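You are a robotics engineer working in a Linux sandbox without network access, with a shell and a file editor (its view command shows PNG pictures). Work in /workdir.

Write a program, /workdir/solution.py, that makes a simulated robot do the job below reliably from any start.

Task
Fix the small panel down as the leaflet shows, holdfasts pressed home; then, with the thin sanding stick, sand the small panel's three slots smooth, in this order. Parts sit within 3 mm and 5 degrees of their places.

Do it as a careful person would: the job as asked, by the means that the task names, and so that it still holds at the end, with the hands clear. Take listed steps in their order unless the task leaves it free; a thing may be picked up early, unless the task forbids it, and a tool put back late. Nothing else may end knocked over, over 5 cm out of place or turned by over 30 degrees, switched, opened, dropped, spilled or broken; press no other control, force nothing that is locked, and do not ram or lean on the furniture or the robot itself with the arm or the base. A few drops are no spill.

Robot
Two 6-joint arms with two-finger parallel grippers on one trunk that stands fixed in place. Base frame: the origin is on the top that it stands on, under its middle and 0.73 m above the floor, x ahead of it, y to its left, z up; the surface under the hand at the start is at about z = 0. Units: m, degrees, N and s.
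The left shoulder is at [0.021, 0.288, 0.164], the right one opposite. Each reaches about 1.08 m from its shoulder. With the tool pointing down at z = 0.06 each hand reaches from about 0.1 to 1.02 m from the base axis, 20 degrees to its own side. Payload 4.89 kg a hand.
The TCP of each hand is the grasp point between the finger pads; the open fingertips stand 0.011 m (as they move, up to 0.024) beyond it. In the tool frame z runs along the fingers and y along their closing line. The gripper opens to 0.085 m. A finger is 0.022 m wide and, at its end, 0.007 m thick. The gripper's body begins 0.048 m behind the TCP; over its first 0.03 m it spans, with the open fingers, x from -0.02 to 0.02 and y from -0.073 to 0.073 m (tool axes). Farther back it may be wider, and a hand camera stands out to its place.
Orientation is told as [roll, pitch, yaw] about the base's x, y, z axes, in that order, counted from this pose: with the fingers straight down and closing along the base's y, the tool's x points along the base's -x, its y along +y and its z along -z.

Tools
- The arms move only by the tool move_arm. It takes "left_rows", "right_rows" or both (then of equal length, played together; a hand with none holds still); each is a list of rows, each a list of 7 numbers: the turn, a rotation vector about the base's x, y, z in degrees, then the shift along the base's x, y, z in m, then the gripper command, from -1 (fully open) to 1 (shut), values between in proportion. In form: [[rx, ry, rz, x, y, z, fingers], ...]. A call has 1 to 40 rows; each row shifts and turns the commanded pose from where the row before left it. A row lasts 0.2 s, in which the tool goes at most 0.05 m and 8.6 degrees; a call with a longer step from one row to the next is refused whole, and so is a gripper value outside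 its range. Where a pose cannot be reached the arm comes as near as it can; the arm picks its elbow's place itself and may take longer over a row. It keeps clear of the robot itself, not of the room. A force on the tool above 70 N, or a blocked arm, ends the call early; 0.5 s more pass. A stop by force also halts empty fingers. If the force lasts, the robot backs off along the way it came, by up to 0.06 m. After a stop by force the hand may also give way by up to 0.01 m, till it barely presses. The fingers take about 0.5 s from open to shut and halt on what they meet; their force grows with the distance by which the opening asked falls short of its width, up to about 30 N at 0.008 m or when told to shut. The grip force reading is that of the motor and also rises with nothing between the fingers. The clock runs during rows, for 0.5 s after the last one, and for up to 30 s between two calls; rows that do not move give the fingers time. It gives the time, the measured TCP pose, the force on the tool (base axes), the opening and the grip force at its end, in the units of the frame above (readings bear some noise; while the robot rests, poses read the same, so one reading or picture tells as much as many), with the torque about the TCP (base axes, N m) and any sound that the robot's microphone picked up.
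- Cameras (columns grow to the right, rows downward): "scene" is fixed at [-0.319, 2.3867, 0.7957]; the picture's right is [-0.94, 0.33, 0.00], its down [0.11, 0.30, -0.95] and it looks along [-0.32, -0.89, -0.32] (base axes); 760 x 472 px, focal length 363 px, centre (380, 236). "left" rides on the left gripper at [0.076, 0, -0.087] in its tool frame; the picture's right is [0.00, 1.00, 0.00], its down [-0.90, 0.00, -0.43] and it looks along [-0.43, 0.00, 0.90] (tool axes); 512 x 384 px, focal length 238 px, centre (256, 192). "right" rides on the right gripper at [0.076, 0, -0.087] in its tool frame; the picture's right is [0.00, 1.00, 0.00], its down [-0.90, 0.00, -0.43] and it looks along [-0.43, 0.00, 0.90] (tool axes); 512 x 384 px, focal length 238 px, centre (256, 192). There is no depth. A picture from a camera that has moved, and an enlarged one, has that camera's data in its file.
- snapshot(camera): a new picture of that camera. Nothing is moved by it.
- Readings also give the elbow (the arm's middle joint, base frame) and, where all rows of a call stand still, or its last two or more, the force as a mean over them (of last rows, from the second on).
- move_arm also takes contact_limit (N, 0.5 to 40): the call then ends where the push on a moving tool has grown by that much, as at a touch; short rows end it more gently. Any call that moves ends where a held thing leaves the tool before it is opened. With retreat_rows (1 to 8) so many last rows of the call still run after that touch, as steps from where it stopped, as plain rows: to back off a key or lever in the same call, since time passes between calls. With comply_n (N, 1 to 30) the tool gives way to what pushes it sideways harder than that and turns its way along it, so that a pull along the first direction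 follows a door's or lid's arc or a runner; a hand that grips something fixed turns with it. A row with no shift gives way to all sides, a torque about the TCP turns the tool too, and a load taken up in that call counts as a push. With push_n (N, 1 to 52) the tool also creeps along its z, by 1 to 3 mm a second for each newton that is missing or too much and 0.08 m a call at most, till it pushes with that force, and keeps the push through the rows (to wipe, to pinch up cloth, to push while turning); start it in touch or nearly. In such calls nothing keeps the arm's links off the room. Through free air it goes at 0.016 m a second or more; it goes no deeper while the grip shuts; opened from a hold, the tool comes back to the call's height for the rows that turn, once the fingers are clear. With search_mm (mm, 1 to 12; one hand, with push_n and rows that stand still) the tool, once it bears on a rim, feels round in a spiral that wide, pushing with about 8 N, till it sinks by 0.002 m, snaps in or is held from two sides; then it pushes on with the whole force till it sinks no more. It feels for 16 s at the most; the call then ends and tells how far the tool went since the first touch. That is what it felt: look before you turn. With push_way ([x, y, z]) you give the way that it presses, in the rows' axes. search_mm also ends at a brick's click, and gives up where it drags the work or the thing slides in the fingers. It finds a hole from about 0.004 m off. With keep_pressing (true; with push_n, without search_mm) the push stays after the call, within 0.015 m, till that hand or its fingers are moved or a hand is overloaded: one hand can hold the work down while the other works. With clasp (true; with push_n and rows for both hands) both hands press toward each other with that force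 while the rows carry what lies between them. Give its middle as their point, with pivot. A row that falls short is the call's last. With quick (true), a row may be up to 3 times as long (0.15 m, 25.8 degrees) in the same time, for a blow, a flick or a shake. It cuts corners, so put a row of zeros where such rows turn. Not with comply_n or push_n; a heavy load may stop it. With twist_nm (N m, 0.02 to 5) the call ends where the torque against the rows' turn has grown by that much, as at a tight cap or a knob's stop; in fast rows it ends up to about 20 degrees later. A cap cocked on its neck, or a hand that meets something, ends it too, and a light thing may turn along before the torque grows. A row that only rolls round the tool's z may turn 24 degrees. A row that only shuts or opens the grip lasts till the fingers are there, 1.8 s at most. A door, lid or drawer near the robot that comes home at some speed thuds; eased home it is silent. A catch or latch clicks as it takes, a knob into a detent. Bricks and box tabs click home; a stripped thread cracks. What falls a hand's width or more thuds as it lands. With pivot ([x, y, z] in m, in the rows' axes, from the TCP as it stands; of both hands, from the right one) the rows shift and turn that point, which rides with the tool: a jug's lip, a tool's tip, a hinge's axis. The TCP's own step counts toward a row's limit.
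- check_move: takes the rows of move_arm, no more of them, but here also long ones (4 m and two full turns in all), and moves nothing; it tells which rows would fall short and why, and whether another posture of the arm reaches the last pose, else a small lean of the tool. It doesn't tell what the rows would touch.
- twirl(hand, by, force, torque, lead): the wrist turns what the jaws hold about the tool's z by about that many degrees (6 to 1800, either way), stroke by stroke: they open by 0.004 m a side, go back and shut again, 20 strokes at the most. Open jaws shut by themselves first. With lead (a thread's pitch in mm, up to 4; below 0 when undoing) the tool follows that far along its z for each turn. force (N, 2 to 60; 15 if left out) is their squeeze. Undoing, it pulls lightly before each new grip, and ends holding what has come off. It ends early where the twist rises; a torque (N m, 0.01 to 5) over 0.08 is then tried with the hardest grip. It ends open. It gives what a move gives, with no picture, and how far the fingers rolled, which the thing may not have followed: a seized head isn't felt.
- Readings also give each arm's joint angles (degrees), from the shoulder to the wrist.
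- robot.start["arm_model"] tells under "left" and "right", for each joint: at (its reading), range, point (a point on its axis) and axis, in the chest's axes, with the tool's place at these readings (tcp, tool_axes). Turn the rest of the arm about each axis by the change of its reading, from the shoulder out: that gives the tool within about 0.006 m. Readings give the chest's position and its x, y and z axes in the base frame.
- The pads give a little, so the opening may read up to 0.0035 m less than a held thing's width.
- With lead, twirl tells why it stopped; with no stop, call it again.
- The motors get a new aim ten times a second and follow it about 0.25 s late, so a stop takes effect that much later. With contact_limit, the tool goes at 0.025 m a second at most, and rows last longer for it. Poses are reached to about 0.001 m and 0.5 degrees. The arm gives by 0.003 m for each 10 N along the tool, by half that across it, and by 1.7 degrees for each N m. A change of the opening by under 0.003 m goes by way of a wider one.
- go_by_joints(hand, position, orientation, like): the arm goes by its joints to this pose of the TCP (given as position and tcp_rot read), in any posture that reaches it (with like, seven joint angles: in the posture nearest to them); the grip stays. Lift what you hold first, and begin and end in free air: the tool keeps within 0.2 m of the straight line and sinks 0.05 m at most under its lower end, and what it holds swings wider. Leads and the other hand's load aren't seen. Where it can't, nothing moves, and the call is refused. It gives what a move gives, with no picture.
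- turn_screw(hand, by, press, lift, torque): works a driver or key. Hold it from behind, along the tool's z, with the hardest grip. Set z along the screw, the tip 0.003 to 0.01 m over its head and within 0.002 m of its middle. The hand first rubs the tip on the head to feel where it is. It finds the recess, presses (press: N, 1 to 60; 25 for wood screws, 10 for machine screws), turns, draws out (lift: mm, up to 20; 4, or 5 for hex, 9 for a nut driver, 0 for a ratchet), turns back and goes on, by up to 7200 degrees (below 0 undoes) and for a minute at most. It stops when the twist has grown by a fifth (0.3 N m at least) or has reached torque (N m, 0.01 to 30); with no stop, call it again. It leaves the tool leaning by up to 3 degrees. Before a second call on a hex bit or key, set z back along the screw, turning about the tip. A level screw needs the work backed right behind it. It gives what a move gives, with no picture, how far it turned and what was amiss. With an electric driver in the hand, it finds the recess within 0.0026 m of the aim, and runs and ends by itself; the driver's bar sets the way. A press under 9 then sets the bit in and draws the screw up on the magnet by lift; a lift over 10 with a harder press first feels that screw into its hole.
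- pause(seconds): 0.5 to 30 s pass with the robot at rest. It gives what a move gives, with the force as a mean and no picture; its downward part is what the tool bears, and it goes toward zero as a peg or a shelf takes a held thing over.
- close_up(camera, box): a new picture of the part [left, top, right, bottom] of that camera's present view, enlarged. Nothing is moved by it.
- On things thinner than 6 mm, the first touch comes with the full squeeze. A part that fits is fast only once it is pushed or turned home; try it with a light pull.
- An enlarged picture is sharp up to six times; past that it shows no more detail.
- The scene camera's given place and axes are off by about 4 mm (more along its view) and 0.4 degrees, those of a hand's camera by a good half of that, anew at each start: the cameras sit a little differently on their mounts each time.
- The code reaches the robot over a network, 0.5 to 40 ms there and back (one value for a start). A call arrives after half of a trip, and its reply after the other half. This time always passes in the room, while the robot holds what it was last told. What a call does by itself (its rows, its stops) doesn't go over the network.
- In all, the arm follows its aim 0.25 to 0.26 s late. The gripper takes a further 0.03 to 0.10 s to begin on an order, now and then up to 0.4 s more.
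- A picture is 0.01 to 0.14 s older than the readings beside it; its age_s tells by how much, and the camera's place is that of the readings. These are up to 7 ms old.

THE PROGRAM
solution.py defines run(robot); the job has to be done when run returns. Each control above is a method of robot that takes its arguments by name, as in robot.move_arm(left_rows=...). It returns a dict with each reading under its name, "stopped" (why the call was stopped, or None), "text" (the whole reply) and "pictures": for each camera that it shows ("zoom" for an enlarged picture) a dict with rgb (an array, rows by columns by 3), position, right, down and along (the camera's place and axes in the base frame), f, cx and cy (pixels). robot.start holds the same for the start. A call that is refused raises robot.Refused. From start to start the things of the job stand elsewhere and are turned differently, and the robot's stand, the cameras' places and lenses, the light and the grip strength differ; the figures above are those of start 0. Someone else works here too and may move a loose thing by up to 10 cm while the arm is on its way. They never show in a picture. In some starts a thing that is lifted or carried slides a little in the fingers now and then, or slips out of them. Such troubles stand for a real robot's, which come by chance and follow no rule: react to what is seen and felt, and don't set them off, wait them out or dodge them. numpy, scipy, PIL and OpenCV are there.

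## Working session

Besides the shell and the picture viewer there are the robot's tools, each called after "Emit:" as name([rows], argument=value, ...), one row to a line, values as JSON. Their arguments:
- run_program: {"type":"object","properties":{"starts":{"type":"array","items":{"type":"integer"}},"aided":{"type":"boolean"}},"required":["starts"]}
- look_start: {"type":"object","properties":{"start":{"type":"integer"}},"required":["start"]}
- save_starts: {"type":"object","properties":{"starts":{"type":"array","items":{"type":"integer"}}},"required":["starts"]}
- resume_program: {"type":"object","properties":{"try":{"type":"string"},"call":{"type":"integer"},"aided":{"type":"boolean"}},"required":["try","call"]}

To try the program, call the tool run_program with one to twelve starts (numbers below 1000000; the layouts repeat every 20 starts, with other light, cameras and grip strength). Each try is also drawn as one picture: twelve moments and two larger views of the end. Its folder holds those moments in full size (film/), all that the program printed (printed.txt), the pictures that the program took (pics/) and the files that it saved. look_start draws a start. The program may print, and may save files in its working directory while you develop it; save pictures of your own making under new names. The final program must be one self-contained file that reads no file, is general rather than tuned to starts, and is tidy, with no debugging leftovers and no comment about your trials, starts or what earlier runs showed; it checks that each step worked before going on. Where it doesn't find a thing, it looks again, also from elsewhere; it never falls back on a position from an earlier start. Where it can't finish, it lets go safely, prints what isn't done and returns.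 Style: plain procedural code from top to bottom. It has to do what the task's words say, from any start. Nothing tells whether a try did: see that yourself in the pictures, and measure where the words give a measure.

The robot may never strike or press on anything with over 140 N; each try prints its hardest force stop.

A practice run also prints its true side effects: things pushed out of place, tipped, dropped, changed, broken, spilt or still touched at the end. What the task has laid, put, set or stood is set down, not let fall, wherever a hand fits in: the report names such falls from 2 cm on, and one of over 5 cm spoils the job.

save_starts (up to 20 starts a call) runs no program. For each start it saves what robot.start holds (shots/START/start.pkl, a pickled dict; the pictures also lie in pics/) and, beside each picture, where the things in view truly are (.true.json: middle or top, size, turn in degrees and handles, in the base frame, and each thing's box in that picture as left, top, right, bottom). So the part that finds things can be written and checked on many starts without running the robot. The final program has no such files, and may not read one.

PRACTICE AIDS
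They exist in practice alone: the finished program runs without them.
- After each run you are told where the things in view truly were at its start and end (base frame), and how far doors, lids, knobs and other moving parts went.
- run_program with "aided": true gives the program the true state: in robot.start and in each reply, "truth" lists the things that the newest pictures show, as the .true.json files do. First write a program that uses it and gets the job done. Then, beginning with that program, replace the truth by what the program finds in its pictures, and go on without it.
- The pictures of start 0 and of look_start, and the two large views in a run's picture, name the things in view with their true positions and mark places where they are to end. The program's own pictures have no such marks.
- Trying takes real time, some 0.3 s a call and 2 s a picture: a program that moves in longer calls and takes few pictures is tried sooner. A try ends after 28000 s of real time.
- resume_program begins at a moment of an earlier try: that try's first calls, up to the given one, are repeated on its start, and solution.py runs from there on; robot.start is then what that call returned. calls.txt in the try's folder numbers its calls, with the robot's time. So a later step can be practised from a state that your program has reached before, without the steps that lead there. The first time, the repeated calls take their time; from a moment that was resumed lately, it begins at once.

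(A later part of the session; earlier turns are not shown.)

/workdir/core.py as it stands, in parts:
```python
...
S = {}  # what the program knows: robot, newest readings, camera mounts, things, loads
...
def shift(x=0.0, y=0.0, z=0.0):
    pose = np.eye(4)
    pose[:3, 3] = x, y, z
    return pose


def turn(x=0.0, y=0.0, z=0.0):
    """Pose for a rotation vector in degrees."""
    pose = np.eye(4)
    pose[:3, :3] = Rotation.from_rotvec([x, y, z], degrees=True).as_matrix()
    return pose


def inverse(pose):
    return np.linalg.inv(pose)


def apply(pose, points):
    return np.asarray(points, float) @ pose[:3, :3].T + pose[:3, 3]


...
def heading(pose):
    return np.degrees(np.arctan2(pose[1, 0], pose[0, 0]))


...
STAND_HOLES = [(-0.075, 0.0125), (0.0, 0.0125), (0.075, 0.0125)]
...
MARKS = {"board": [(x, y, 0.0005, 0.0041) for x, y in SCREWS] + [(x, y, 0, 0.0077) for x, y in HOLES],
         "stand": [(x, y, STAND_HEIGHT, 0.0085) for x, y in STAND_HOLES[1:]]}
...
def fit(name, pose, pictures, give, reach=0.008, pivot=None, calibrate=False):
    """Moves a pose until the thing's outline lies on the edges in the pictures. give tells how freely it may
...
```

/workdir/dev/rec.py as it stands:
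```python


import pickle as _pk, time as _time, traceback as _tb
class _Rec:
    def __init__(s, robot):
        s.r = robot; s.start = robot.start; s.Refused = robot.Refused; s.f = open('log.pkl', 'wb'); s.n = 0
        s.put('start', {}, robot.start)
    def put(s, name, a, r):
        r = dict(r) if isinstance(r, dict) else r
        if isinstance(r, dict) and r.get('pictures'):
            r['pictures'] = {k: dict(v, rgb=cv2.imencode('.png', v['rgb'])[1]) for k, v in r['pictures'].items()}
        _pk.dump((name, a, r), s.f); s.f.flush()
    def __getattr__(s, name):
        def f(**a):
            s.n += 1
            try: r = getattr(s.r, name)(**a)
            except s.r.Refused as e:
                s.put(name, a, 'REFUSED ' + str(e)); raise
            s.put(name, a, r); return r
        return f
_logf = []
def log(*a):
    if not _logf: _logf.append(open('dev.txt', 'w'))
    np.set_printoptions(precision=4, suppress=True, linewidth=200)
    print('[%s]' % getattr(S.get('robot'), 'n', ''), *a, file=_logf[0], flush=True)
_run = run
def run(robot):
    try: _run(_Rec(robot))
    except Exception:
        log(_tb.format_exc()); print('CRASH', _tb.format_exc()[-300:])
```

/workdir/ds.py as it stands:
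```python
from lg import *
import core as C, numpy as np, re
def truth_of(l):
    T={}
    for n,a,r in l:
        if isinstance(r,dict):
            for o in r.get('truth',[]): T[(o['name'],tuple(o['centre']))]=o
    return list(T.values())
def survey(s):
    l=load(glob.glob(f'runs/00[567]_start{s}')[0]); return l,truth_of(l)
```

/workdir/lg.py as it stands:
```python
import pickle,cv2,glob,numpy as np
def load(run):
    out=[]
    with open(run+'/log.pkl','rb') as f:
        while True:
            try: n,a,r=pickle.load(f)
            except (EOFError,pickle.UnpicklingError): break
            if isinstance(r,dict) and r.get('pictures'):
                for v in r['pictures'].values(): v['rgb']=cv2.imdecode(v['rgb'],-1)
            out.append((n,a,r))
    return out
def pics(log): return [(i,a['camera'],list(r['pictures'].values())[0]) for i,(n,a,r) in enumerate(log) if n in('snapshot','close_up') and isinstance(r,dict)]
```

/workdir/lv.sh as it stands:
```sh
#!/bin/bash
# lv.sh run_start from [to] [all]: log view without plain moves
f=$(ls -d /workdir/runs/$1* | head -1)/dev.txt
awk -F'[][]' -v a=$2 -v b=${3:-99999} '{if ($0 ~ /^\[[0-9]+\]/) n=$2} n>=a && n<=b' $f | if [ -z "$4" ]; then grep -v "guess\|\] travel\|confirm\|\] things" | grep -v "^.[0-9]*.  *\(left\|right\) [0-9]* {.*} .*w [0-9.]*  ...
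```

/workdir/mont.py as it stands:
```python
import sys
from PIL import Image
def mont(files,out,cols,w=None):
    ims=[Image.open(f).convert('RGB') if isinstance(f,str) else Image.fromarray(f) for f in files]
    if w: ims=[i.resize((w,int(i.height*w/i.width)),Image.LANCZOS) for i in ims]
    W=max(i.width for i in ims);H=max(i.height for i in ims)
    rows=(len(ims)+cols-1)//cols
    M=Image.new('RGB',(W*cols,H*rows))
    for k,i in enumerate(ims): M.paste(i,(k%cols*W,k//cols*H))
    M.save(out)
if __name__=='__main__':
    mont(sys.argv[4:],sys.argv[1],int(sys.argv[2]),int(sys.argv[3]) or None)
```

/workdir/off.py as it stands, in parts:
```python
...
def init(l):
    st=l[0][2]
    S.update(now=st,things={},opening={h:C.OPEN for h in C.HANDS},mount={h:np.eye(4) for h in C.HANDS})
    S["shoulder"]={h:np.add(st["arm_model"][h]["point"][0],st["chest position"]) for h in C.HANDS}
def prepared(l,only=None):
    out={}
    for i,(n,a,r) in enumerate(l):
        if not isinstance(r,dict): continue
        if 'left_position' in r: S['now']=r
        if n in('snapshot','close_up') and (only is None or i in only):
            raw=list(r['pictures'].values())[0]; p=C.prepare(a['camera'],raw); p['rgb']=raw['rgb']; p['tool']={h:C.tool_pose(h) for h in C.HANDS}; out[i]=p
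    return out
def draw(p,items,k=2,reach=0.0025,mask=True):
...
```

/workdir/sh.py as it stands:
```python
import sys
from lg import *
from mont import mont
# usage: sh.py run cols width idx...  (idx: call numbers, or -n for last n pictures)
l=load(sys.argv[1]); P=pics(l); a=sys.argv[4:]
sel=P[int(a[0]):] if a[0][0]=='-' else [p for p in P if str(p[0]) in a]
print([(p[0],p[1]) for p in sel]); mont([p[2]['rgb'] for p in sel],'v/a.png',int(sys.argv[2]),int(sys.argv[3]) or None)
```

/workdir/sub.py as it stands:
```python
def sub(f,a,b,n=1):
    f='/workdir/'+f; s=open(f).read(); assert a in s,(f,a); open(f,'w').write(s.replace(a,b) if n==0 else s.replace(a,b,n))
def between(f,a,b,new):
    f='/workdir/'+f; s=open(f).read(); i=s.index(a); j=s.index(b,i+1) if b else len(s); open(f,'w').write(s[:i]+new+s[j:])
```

```bash
cd /workdir; python3 sh.py runs/017_start1 4 480 397 398 399 396 405 406 407 404 307 308 372 373 380 381 390 391; ./lv.sh 017_start2 229 315 | cut -c1-190; ./lv.sh 017_start4 495 680 | cut -c1-190 | grep -v "rubbed"
```

```text
[(307, 'right'), (308, 'left'), (372, 'left'), (373, 'right'), (380, 'right'), (381, 'left'), (390, 'left'), (391, 'right'), (396, 'left'), (397, 'left'), (398, 'left'), (399, 'left'), (404, 'right'), (405, 'right'), (406, 'right'), (407, 'right')]
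[229] check holdfast 2 0.89 [ 0.1253, -0.1131, 0.2268], [ 0.0001, -0.0001, 0.0004]
[229] seated [[0.328 , 0.1596, 1.031 ], [ 0.0004, -0.0003, 0.0009]]
[229] STEP 'set_holdfast', 
[229] grasp 'holdfast', 'right', [-0.1592, -0.0714, -0.9847], [0.0014, 0.0209, 0.072 ], 0.023 -0.0114
[237] check holdfast 0.95 [ 1.2673, -3.5657, -0.2784], [ 0.0007, 0. , -0.0001]
[247] before closing 0.87
[249] meeting [ 0.35 -0.3304 0.0847] [0. 0.4226 0.9063] [-1. 0. -0.]
[255] in hand holdfast 0.94 [-2.4677, -1.5083, -2.331 ], [ 0.0002, -0.0024, 0.0011]
[271] in hand holdfast 0.9 [ 1.2461, -0.1134, -0.6427], [ 0. , 0.0027, -0.0014]
[276] watch right 0.3, -90, 55
[280] in hand holdfast 0.93 [ 0.0165, -0.2403, -0.272 ], [ 0.0004, -0.0004, -0.0006]
[286] in hand holdfast 0.94 [ 0.173 , -0.0055, -0.2669], [ 0.0002, 0.0001, -0. ]
[291] left 9 {'contact_limit': 10.0} [ 0.4136 -0.0021 0.1449] F [ 0.3 -0.3 -1.7] w 0.0139 ["stopped in row 4 left hand: contact's line, as far along as the tool got"]
[291] lowered [ 0.2323, -0.3935, -0.0143], [ 0.0016, -0.0002, 0.0204]
[294] in hand holdfast 0.91 [-0.1279, 0.6264, -0.0505], [-0.0012, -0.0003, -0. ]
[298] in hand holdfast 0.92 [ 0.2157, -0.0793, -0.1053], [0.0002, 0.0003, 0.0002]
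[300] left 9 {'contact_limit': 10.0} [ 0.4126 -0.0015 0.1448] F [-0.4 -0.1 -1.7] w 0.0139 ["stopped in row 4 left hand: contact's line, as far along as the tool got"]
[300] lowered [ 0.0269, -0.1532, -0.1734], [ 0.0003, -0.0002, 0.0205]
[303] in hand holdfast 0.93 [0.1099, 0.3079, 0.0626], [-0.0005, 0.0002, -0. ]
[306] in hand holdfast 0.93 [ 0.1051, -0.0077, -0.1116], [-0. , 0.0001, 0.0002]
[309] left 9 {'contact_limit': 10.0} [ 0.413 -0.001 0.1448] F [ 0.5 -0.3 -1.8] w 0.0139 ["stopped in row 4 left hand: contact's line, as far along as the tool got"]
[309] lowered [ 0.0492, -0.1576, -0.1243], [0.0008, 0.0002, 0.0206]
[310] TROUBLE the holdfast does not go into its hole
[313] lay down [0.32 0.36 0.007]
[495] check stand 0.5 [ 0.0008, -0.0002, 0.968 ], [-0.0004, -0.0002, -0. ]
[497] in hand stick 0.6 [-0.4893, -0.339 , 1.1868], [ 0.0005, -0.0003, -0.0009]
[503] in hand stick 0.6 [-0.6196, 0.0094, 1.6373], [ 0. , -0.0012, -0.0006]
[508] right 13 {'contact_limit': 4.0} [ 0.5538 -0.2547 0.2086] F [-0.7 -0.2 0.7] w 0.0144 ["stopped in row 3 right hand: contact's line, as far along as the tool got"]
[508] lowered [0.1597, 0.0916, 0.2169], [-0.0015, 0.0007, 0.0418]
[509] right 4 {'push_n': 8, 'search_mm': 4} [ 0.5536 -0.2555 0.207 ] F [0.6 0. 9. ] w 0.0144 ['the right tool went since the first touch: [-0.0004, -0.001, -0.0017]']
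[509] searched [ 0.5415, -0.2456, 0.5146], [-0.0007, 0.0009, 0.0402]
[512] check stand 0.49 [ 0.0011, -0.0005, -0.2202], [ 0.0014, 0.0039, -0. ]
[514] in hand stick 0.59 [-0.1213, -0.3375, 0.7056], [ 0.0009, -0.0002, 0.0017]
[520] in hand stick 0.61 [-0.3005, -0.0226, 2.5035], [-0.0003, -0.0001, -0.0003]
[523] right 13 {'contact_limit': 4.0} [ 0.5574 -0.253 0.2069] F [ 0.1 -0.3 1.5] w 0.0144 ["stopped in row 3 right hand: contact's line, as far along as the tool got"]
[523] lowered [-0.1002, -0.1464, 0.0439], [ 0.0009, -0.0012, 0.0415]
[524] right 4 {'push_n': 8, 'search_mm': 4} [ 0.5576 -0.2533 0.2052] F [1. 0.8 6.6] w 0.0144 ['the right tool went since the first touch: [0.0001, -0.0004, -0.0016]']
[524] searched [ 0.2328, -0.0107, -1.059 ], [ 0.0008, -0.0006, 0.0398]
[527] check stand 0.47 [ 0.0011, -0.0005, -0.0738], [ 0.0002, 0. , -0. ]
[529] in hand stick 0.63 [-0.7304, -0.9265, 1.7149], [ 0.0024, -0.0016, 0.0025]
[535] in hand stick 0.6 [-0.1483, -0.0197, 1.6128], [-0.0001, 0.0001, -0.0005]
[540] right 13 {'contact_limit': 4.0} [ 0.557 -0.2526 0.2054] F [0. 0.6 1.9] w 0.0144 ["stopped in row 3 right hand: contact's line, as far along as the tool got"]
[540] lowered [-0.0551, 0.2187, -0.2548], [-0.0008, 0.0003, 0.0421]
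[541] right 4 {'push_n': 8, 'search_mm': 4} [ 0.5569 -0.2532 0.2039] F [0.2 0.9 6.8] w 0.0144 ['the right tool went since the first touch: [-0.0002, -0.0006, -0.0015]']
[541] searched [ 0.2814, -0.1638, -0.1731], [0.0001, 0.0006, 0.0406]
[542] TROUBLE the stick does not go into its stand
[545] lay down [ 0.32 -0.28 0.007]
[577] STEP 'sand', 
[577] grasp 'stick', 'right', [-0.0201, -0.0594, -0.998 ], [-0.019 , 0.0002, 0.108 ], 0.034 0.0184
[583] check stick 0.64 [ 2.2962, -5.2329, -0.9788], [ 0.0017, -0.0007, 0.0041]
[589] TROUBLE the fingers touched something on their way to the stick
[618] STEP 'sand', 
[618] grasp 'stick', 'right', [-0.0067, -0.0191, -0.9998], [-0.019 , 0.0003, 0.108 ], 0.034 0.0183
[624] check stick 0.77 [-3.231 , -9.3854, 0.3571], [-0.0006, -0.0007, -0.0028]
[630] TROUBLE the fingers touched something on their way to the stick
[659] STEP 'sand', 
[659] grasp 'stick', 'right', [-0.0941, -0.2699, -0.9583], [-0.0207, 0.0037, 0.1017], 0.034 0.0145
[665] check stick 0.74 [ 0.3003, -2.7441, -0.0157], [-0.0003, 0.0003, -0.0024]
[671] right 21 {'contact_limit': 4.0} [ 0.3271 -0.3786 0.026 ] F [ 0.5 -0.3 0.5] w 0.0344 ["stopped in row 20 right hand: contact's line, as far along as the tool got"]
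[673] before closing 0.8
[675] meeting [ 0.35 -0.3456 0.0521] [0. 0.4226 0.9063] [-0.866 0.4532 -0.2113]
```

View /workdir/v/a.png

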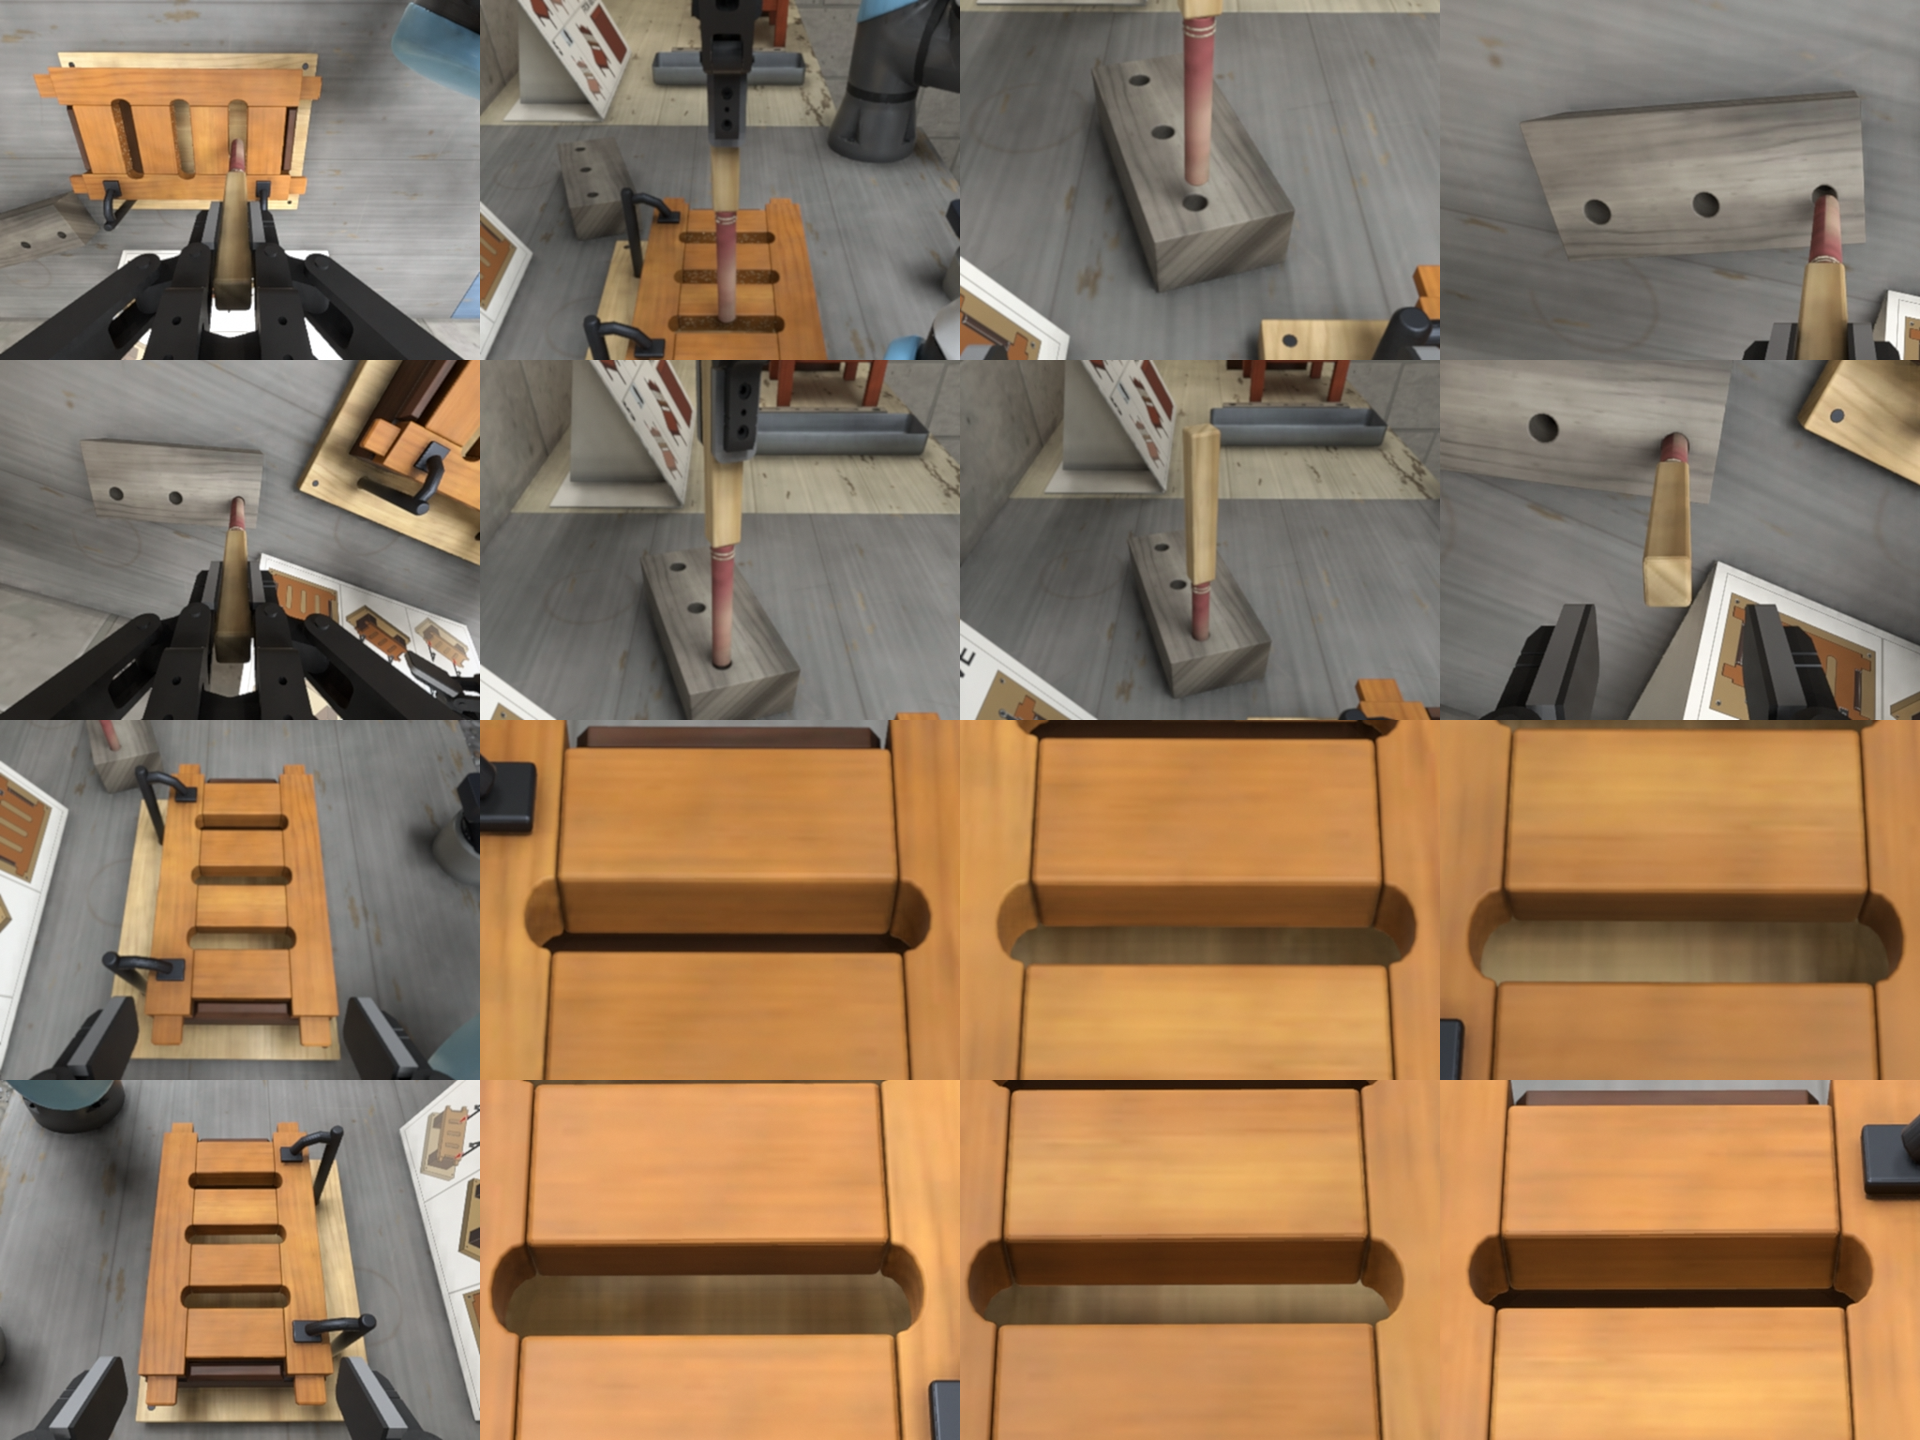

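```bash
cd /workdir; cat > t10.py <<'E'
from off import *
from mont import mont
import sys
l=load('runs/017_start2'); init(l)
for i in (285,286,293,294,297,298,302,303,305,306):
    n,a,r=l[i]; print(i,n,a.get('camera'),[(o['name'],o['centre'],o.get('yaw')) for o in r.get('truth',[]) if 'hold' in o['name']])
print(l[286][2]['truth'][0])
ims=[list(l[i][2]['pictures'].values())[0]['rgb'] for i in (285,286,298,306)]
l=load('runs/017_start4')
for i in (494,495,503,520): print(i,[(o['name'],o['centre'],o.get('yaw')) for o in l[i][2].get('truth',[]) if 'st' in o['name'][4:] and 'hold' not in o['name']])
ims+=[list(l[i][2]['pictures'].values())[0]['rgb'] for i in (494,495,503,520)]
mont(ims,'v/a.png',4,0)
E
python3 t10.py; sed -n '508,511p' runs/017_start4/calls.txt; grep "\] board" runs/017*/dev.txt | cut -c1-120; ./lv.sh 017_start2 440 590 | grep "lowered\|seated\|contact's" | cut -c1-130
```

```text
285 snapshot left [('holdfast', [0.394, 0.196, 0.067], -89.0), ('holdfast', [0.393, 0.0, 0.096], -90.0)]
286 close_up right [('holdfast', [0.394, 0.196, 0.067], -89.0), ('holdfast', [0.393, 0.0, 0.096], -90.0)]
293 snapshot left [('holdfast', [0.394, 0.196, 0.067], -89.0), ('holdfast', [0.393, -0.001, 0.101], -90.0)]
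294 close_up right [('holdfast', [0.394, 0.196, 0.067], -89.0), ('holdfast', [0.393, 0.0, 0.101], -90.0)]
297 snapshot left [('holdfast', [0.394, 0.196, 0.067], -89.0), ('holdfast', [0.393, -0.001, 0.096], -90.0)]
298 close_up right [('holdfast', [0.394, 0.196, 0.067], -89.0), ('holdfast', [0.393, -0.001, 0.096], -90.0)]
302 snapshot left [('holdfast', [0.394, 0.196, 0.067], -89.0), ('holdfast', [0.393, -0.001, 0.101], -90.0)]
303 close_up right [('holdfast', [0.394, 0.196, 0.067], -89.0), ('holdfast', [0.393, -0.001, 0.101], -90.0)]
305 snapshot left [('holdfast', [0.394, 0.196, 0.067], -89.0), ('holdfast', [0.393, 0.0, 0.097], -90.0)]
306 close_up right [('holdfast', [0.394, 0.196, 0.067], -89.0), ('holdfast', [0.393, 0.0, 0.097], -90.0)]
{'name': 'bearer block', 'centre': [0.315, 0.206, 0.057], 'size': [0.056, 0.16, 0.064], 'yaw': 90.0, 'tilt': 0, 'foot_top_z': [0.025, 0.089]}
494 [('thin sanding stick', [0.557, -0.255, 0.173], 75.0), ('tool stand', [0.511, -0.316, 0.025], -117.0)]
495 [('thin sanding stick', [0.557, -0.255, 0.173], 76.0), ('tool stand', [0.511, -0.316, 0.025], -117.0)]
503 [('thin sanding stick', [0.556, -0.253, 0.155], 98.0), ('tool stand', [0.511, -0.316, 0.025], -117.0)]
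520 [('thin sanding stick', [0.556, -0.25, 0.156], 109.0), ('tool stand', [0.511, -0.316, 0.025], -117.0)]
508 913.0 s move_arm
509 930.1 s move_arm
510 931.4 s move_arm
511 931.5 s close_up
runs/017_start1/dev.txt:[49] board [0.3352 0.0968 0.025 ] -0.009118784265693815 0.9791271347248577 [(array([-0.0866,  0.
runs/017_start2/dev.txt:[49] board [0.3347 0.0968 0.025 ] -0.020627921519437955 0.9645173597863411 [(array([ 0.1095,  0.
runs/017_start4/dev.txt:[49] board [ 0.3353 -0.0028  0.025 ] 0.01942499124233612 0.9658086822896658 [(array([ 0.1522,  0
[445] right 9 {'contact_limit': 10.0} [ 0.4145 -0.0011 0.1455] F [-0.6 0.4 -1.6] w 0.0142 ["stopped in row 4 right hand: contact's
[445] lowered [0.0276, 0.2903, 0.1496], [0.0003, 0.0008, 0.0205]
[459] right 9 {'contact_limit': 10.0} [ 0.4132 -0.0022 0.1454] F [-0.4 -0.3 -0.4] w 0.0142 ["stopped in row 4 right hand: contact'
[459] lowered [-0.1296, -0.1944, 0.0553], [ 0.0001, -0.0007, 0.0208]
[473] right 9 {'contact_limit': 10.0} [ 0.4139 -0.0011 0.1453] F [ 1.2 -0.1 -1.8] w 0.0142 ["stopped in row 4 right hand: contact'
[473] lowered [ 0.0855, -0.2959, 0.0892], [0.0012, 0.0008, 0.0205]
[519] right 21 {'contact_limit': 4.0} [ 0.3075 -0.2246 0.0239] F [1. 1.5 1.3] w 0.0335 ["stopped in row 21 right hand: contact's l
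[559] left 9 {'contact_limit': 10.0} [ 0.4132 -0.0018 0.1437] F [-0.8 0.2 -1.4] w 0.0138 ["stopped in row 4 left hand: contact's l
[559] lowered [-0.0978, 0.0271, -0.0325], [-0. , -0.0008, 0.0201]
[568] left 9 {'contact_limit': 10.0} [ 0.4139 -0.0021 0.1241] F [ 0.8 -0.8 -2.4] w 0.0138 ['heard: snap', "stopped in row 9 left h
[568] lowered [-0.5184, -0.1271, -0.1358], [ 0.0012, -0.0023, 0.0006]
[578] left 6 {'contact_limit': 4.0} [ 0.4172 -0.003 0.1522] F [ 0.3 -0.4 0.9] w 0.0 ["stopped in row 4 left hand: contact's line, 
[584] left 4 {'contact_limit': 6.0} [ 0.4133 -0.002 0.125 ] F [ 0.3 0.5 -0.4] w 0.0139 ["stopped in row 2 left hand: contact's lin
[588] seated [[ 0.1585, -0.1922, 0.3927], [ 0.0012, -0.0004, 0.0001]]
```

View /workdir/v/a.png

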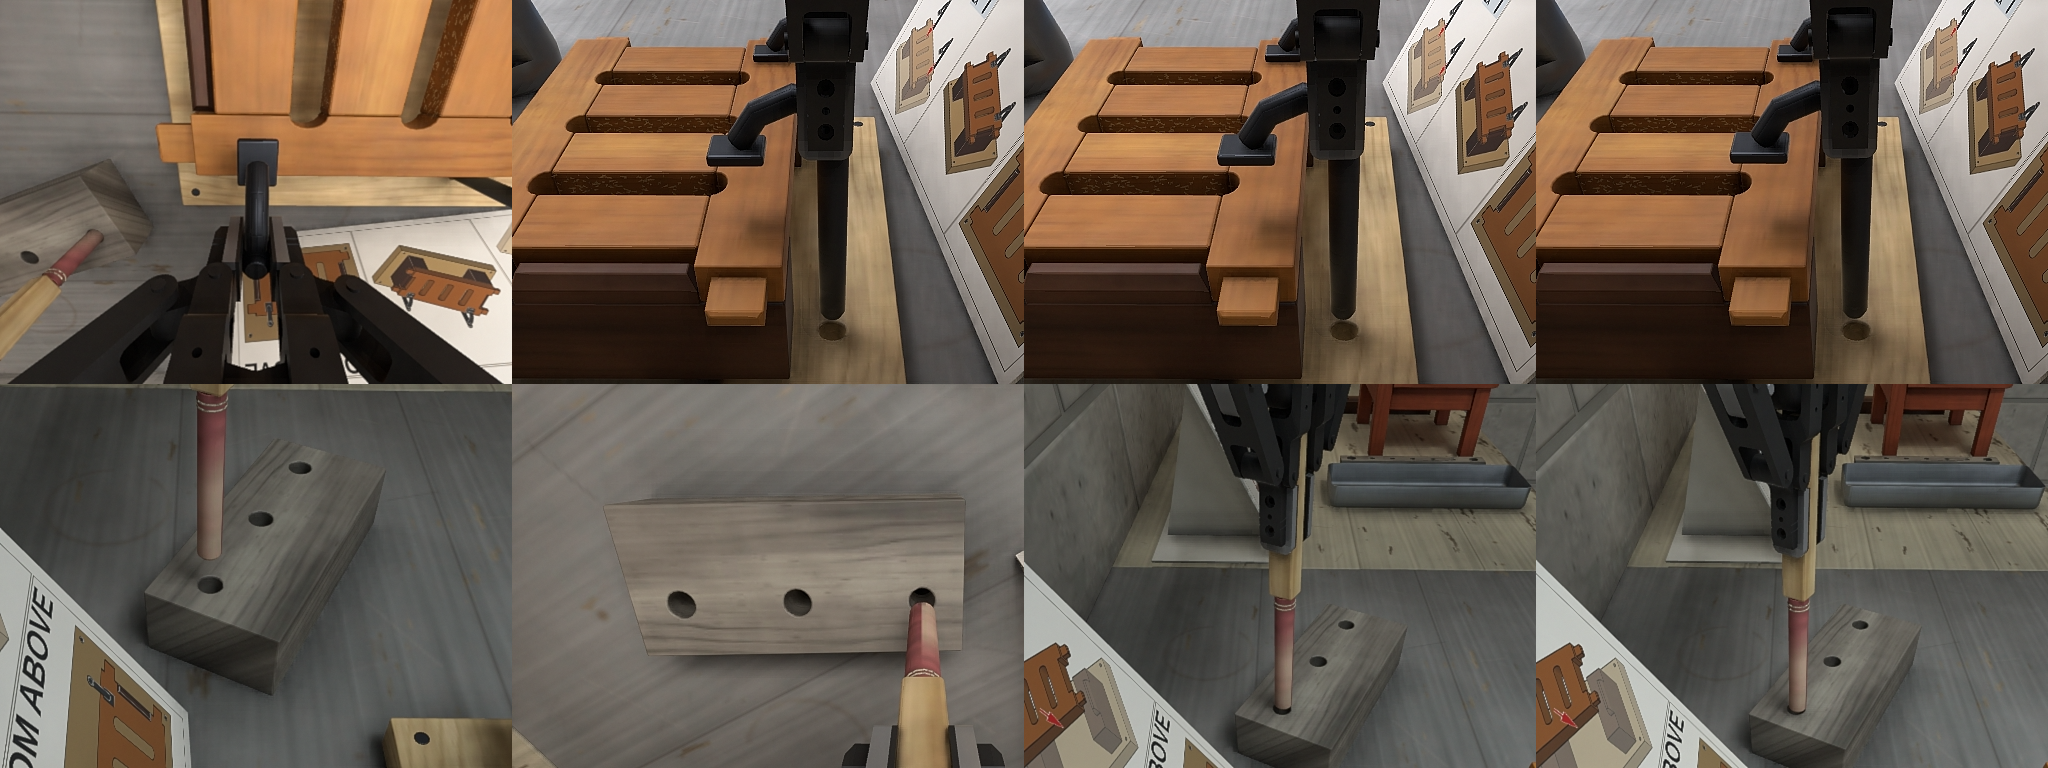

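```bash
cd /workdir; python3 - <<'E'
from sub import *
sub('dev/rec.py','''        _pk.dump((name, a, r), s.f)''','''        if name in ('snapshot', 'close_up') and isinstance(r, dict): r['S'] = {k: v for k, v in S.items() if k not in ('robot', 'now')}
        _pk.dump((name, a, r), s.f)''')
E
cat >> off.py <<'E'
def mounts_from(run):
    import re
    t=[x for x in open(run+'/dev.txt') if '] board' in x][0]
    a=[np.array(eval(m)) for m in re.findall(r'array\((\[[^]]*\])\)',t)]
    S['mount']={h:C.shift(*a[2*k+1])@C.turn(*a[2*k]) for k,h in enumerate(C.HANDS)}
def at(l,i,*more):
    """state as of picture call i; gives prepared pictures"""
    if 'S' in l[i][2]: S.update(pickle.loads(pickle.dumps(l[i][2]['S'])))
    return list(prepared(l[:max((i,)+more)+1],{i,*more}).values())
E
cat > t10.py <<'E'
from off import *
from mont import mont
ims=[]
for run,idx,c,yaw in (('runs/017_start4',(494,495),(0.511,-0.316),-117),('runs/017_start1',(372,373),(0.504,-0.218),-72)):
    l=load(run); init(l); mounts_from(run); P=at(l,*idx)
    pose=C.shift(*c)@C.turn(z=yaw)
    for radius in (0.0075,0.008,0.0085,0.009):
        C.MARKS['stand']=[(x,y,0.05,radius) for x,y in C.STAND_HOLES[1:]]
        p,s=C.fit('stand',pose,P,C.ON_BENCH); print(radius,p[:3,3],C.heading(p),s)
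    for k,(x,y) in enumerate(C.STAND_HOLES):
        C.MARKS['stand']=[(x,y,0.05,0.0085)]
        for pp in ([P[0]],[P[1]],P):
            p,s=C.fit('stand',pose,pp,(.01,.01,.01,.02,.02,1e-5 if len(pp)==1 else 0.01),0.005); print('  hole',k,C.apply(C.inverse(pose)@p,(x,y,0.05)),round(s,2))
    C.MARKS['stand']=[(x,y,0.05,0.0085) for x,y in C.STAND_HOLES]
    ims+=[draw(p,[('stand',pose)],2,mask=False) for p in P]
mont(ims,'v/a.png',2,800)
E
python3 t10.py
```

```text
0.0075 [ 0.5111 -0.3143 -0.    ] -116.50985917365203 0.375
0.008 [ 0.5111 -0.3148 -0.    ] -116.504064342952 0.5
0.0085 [ 0.511  -0.3149 -0.    ] -116.25958761427194 0.5
0.009 [ 0.511  -0.3148 -0.    ] -116.37626832466748 0.4444444444444444
  hole 0 [-0.0767  0.0116  0.05  ] 0.67
  hole 0 [-0.0761  0.0128  0.05  ] 0.46
  hole 0 [-0.076   0.0123  0.0492] 0.62
  hole 1 [-0.0016  0.0116  0.05  ] 0.67
  hole 1 [-0.0008  0.0122  0.05  ] 0.67
  hole 1 [-0.0005  0.0123  0.0492] 0.8
  hole 2 [0.0685 0.0114 0.05  ] 0.67
  hole 2 [0.0694 0.0121 0.05  ] 0.67
  hole 2 [0.0699 0.0122 0.049 ] 0.8
0.0075 [ 0.5036 -0.2172 -0.    ] -72.95374307834973 0.4583333333333333
0.008 [ 0.5037 -0.2177 -0.    ] -72.06411511170911 0.5
0.0085 [ 0.5037 -0.2177 -0.    ] -71.77431189270703 0.5
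0.009 [ 0.5037 -0.2175 -0.    ] -72.50979716452159 0.4583333333333333
  hole 0 [-0.0758  0.0127  0.05  ] 0.67
  hole 0 [-0.0755  0.0135  0.05  ] 0.42
  hole 0 [-0.0755  0.0128  0.0499] 0.65
  hole 1 [-0.0006  0.0124  0.05  ] 0.67
  hole 1 [0.     0.0123 0.05  ] 0.67
  hole 1 [0.0001 0.0124 0.0496] 0.8
  hole 2 [0.0696 0.0119 0.05  ] 0.67
  hole 2 [0.0703 0.0119 0.05  ] 0.67
  hole 2 [0.0705 0.012  0.0496] 0.8
```

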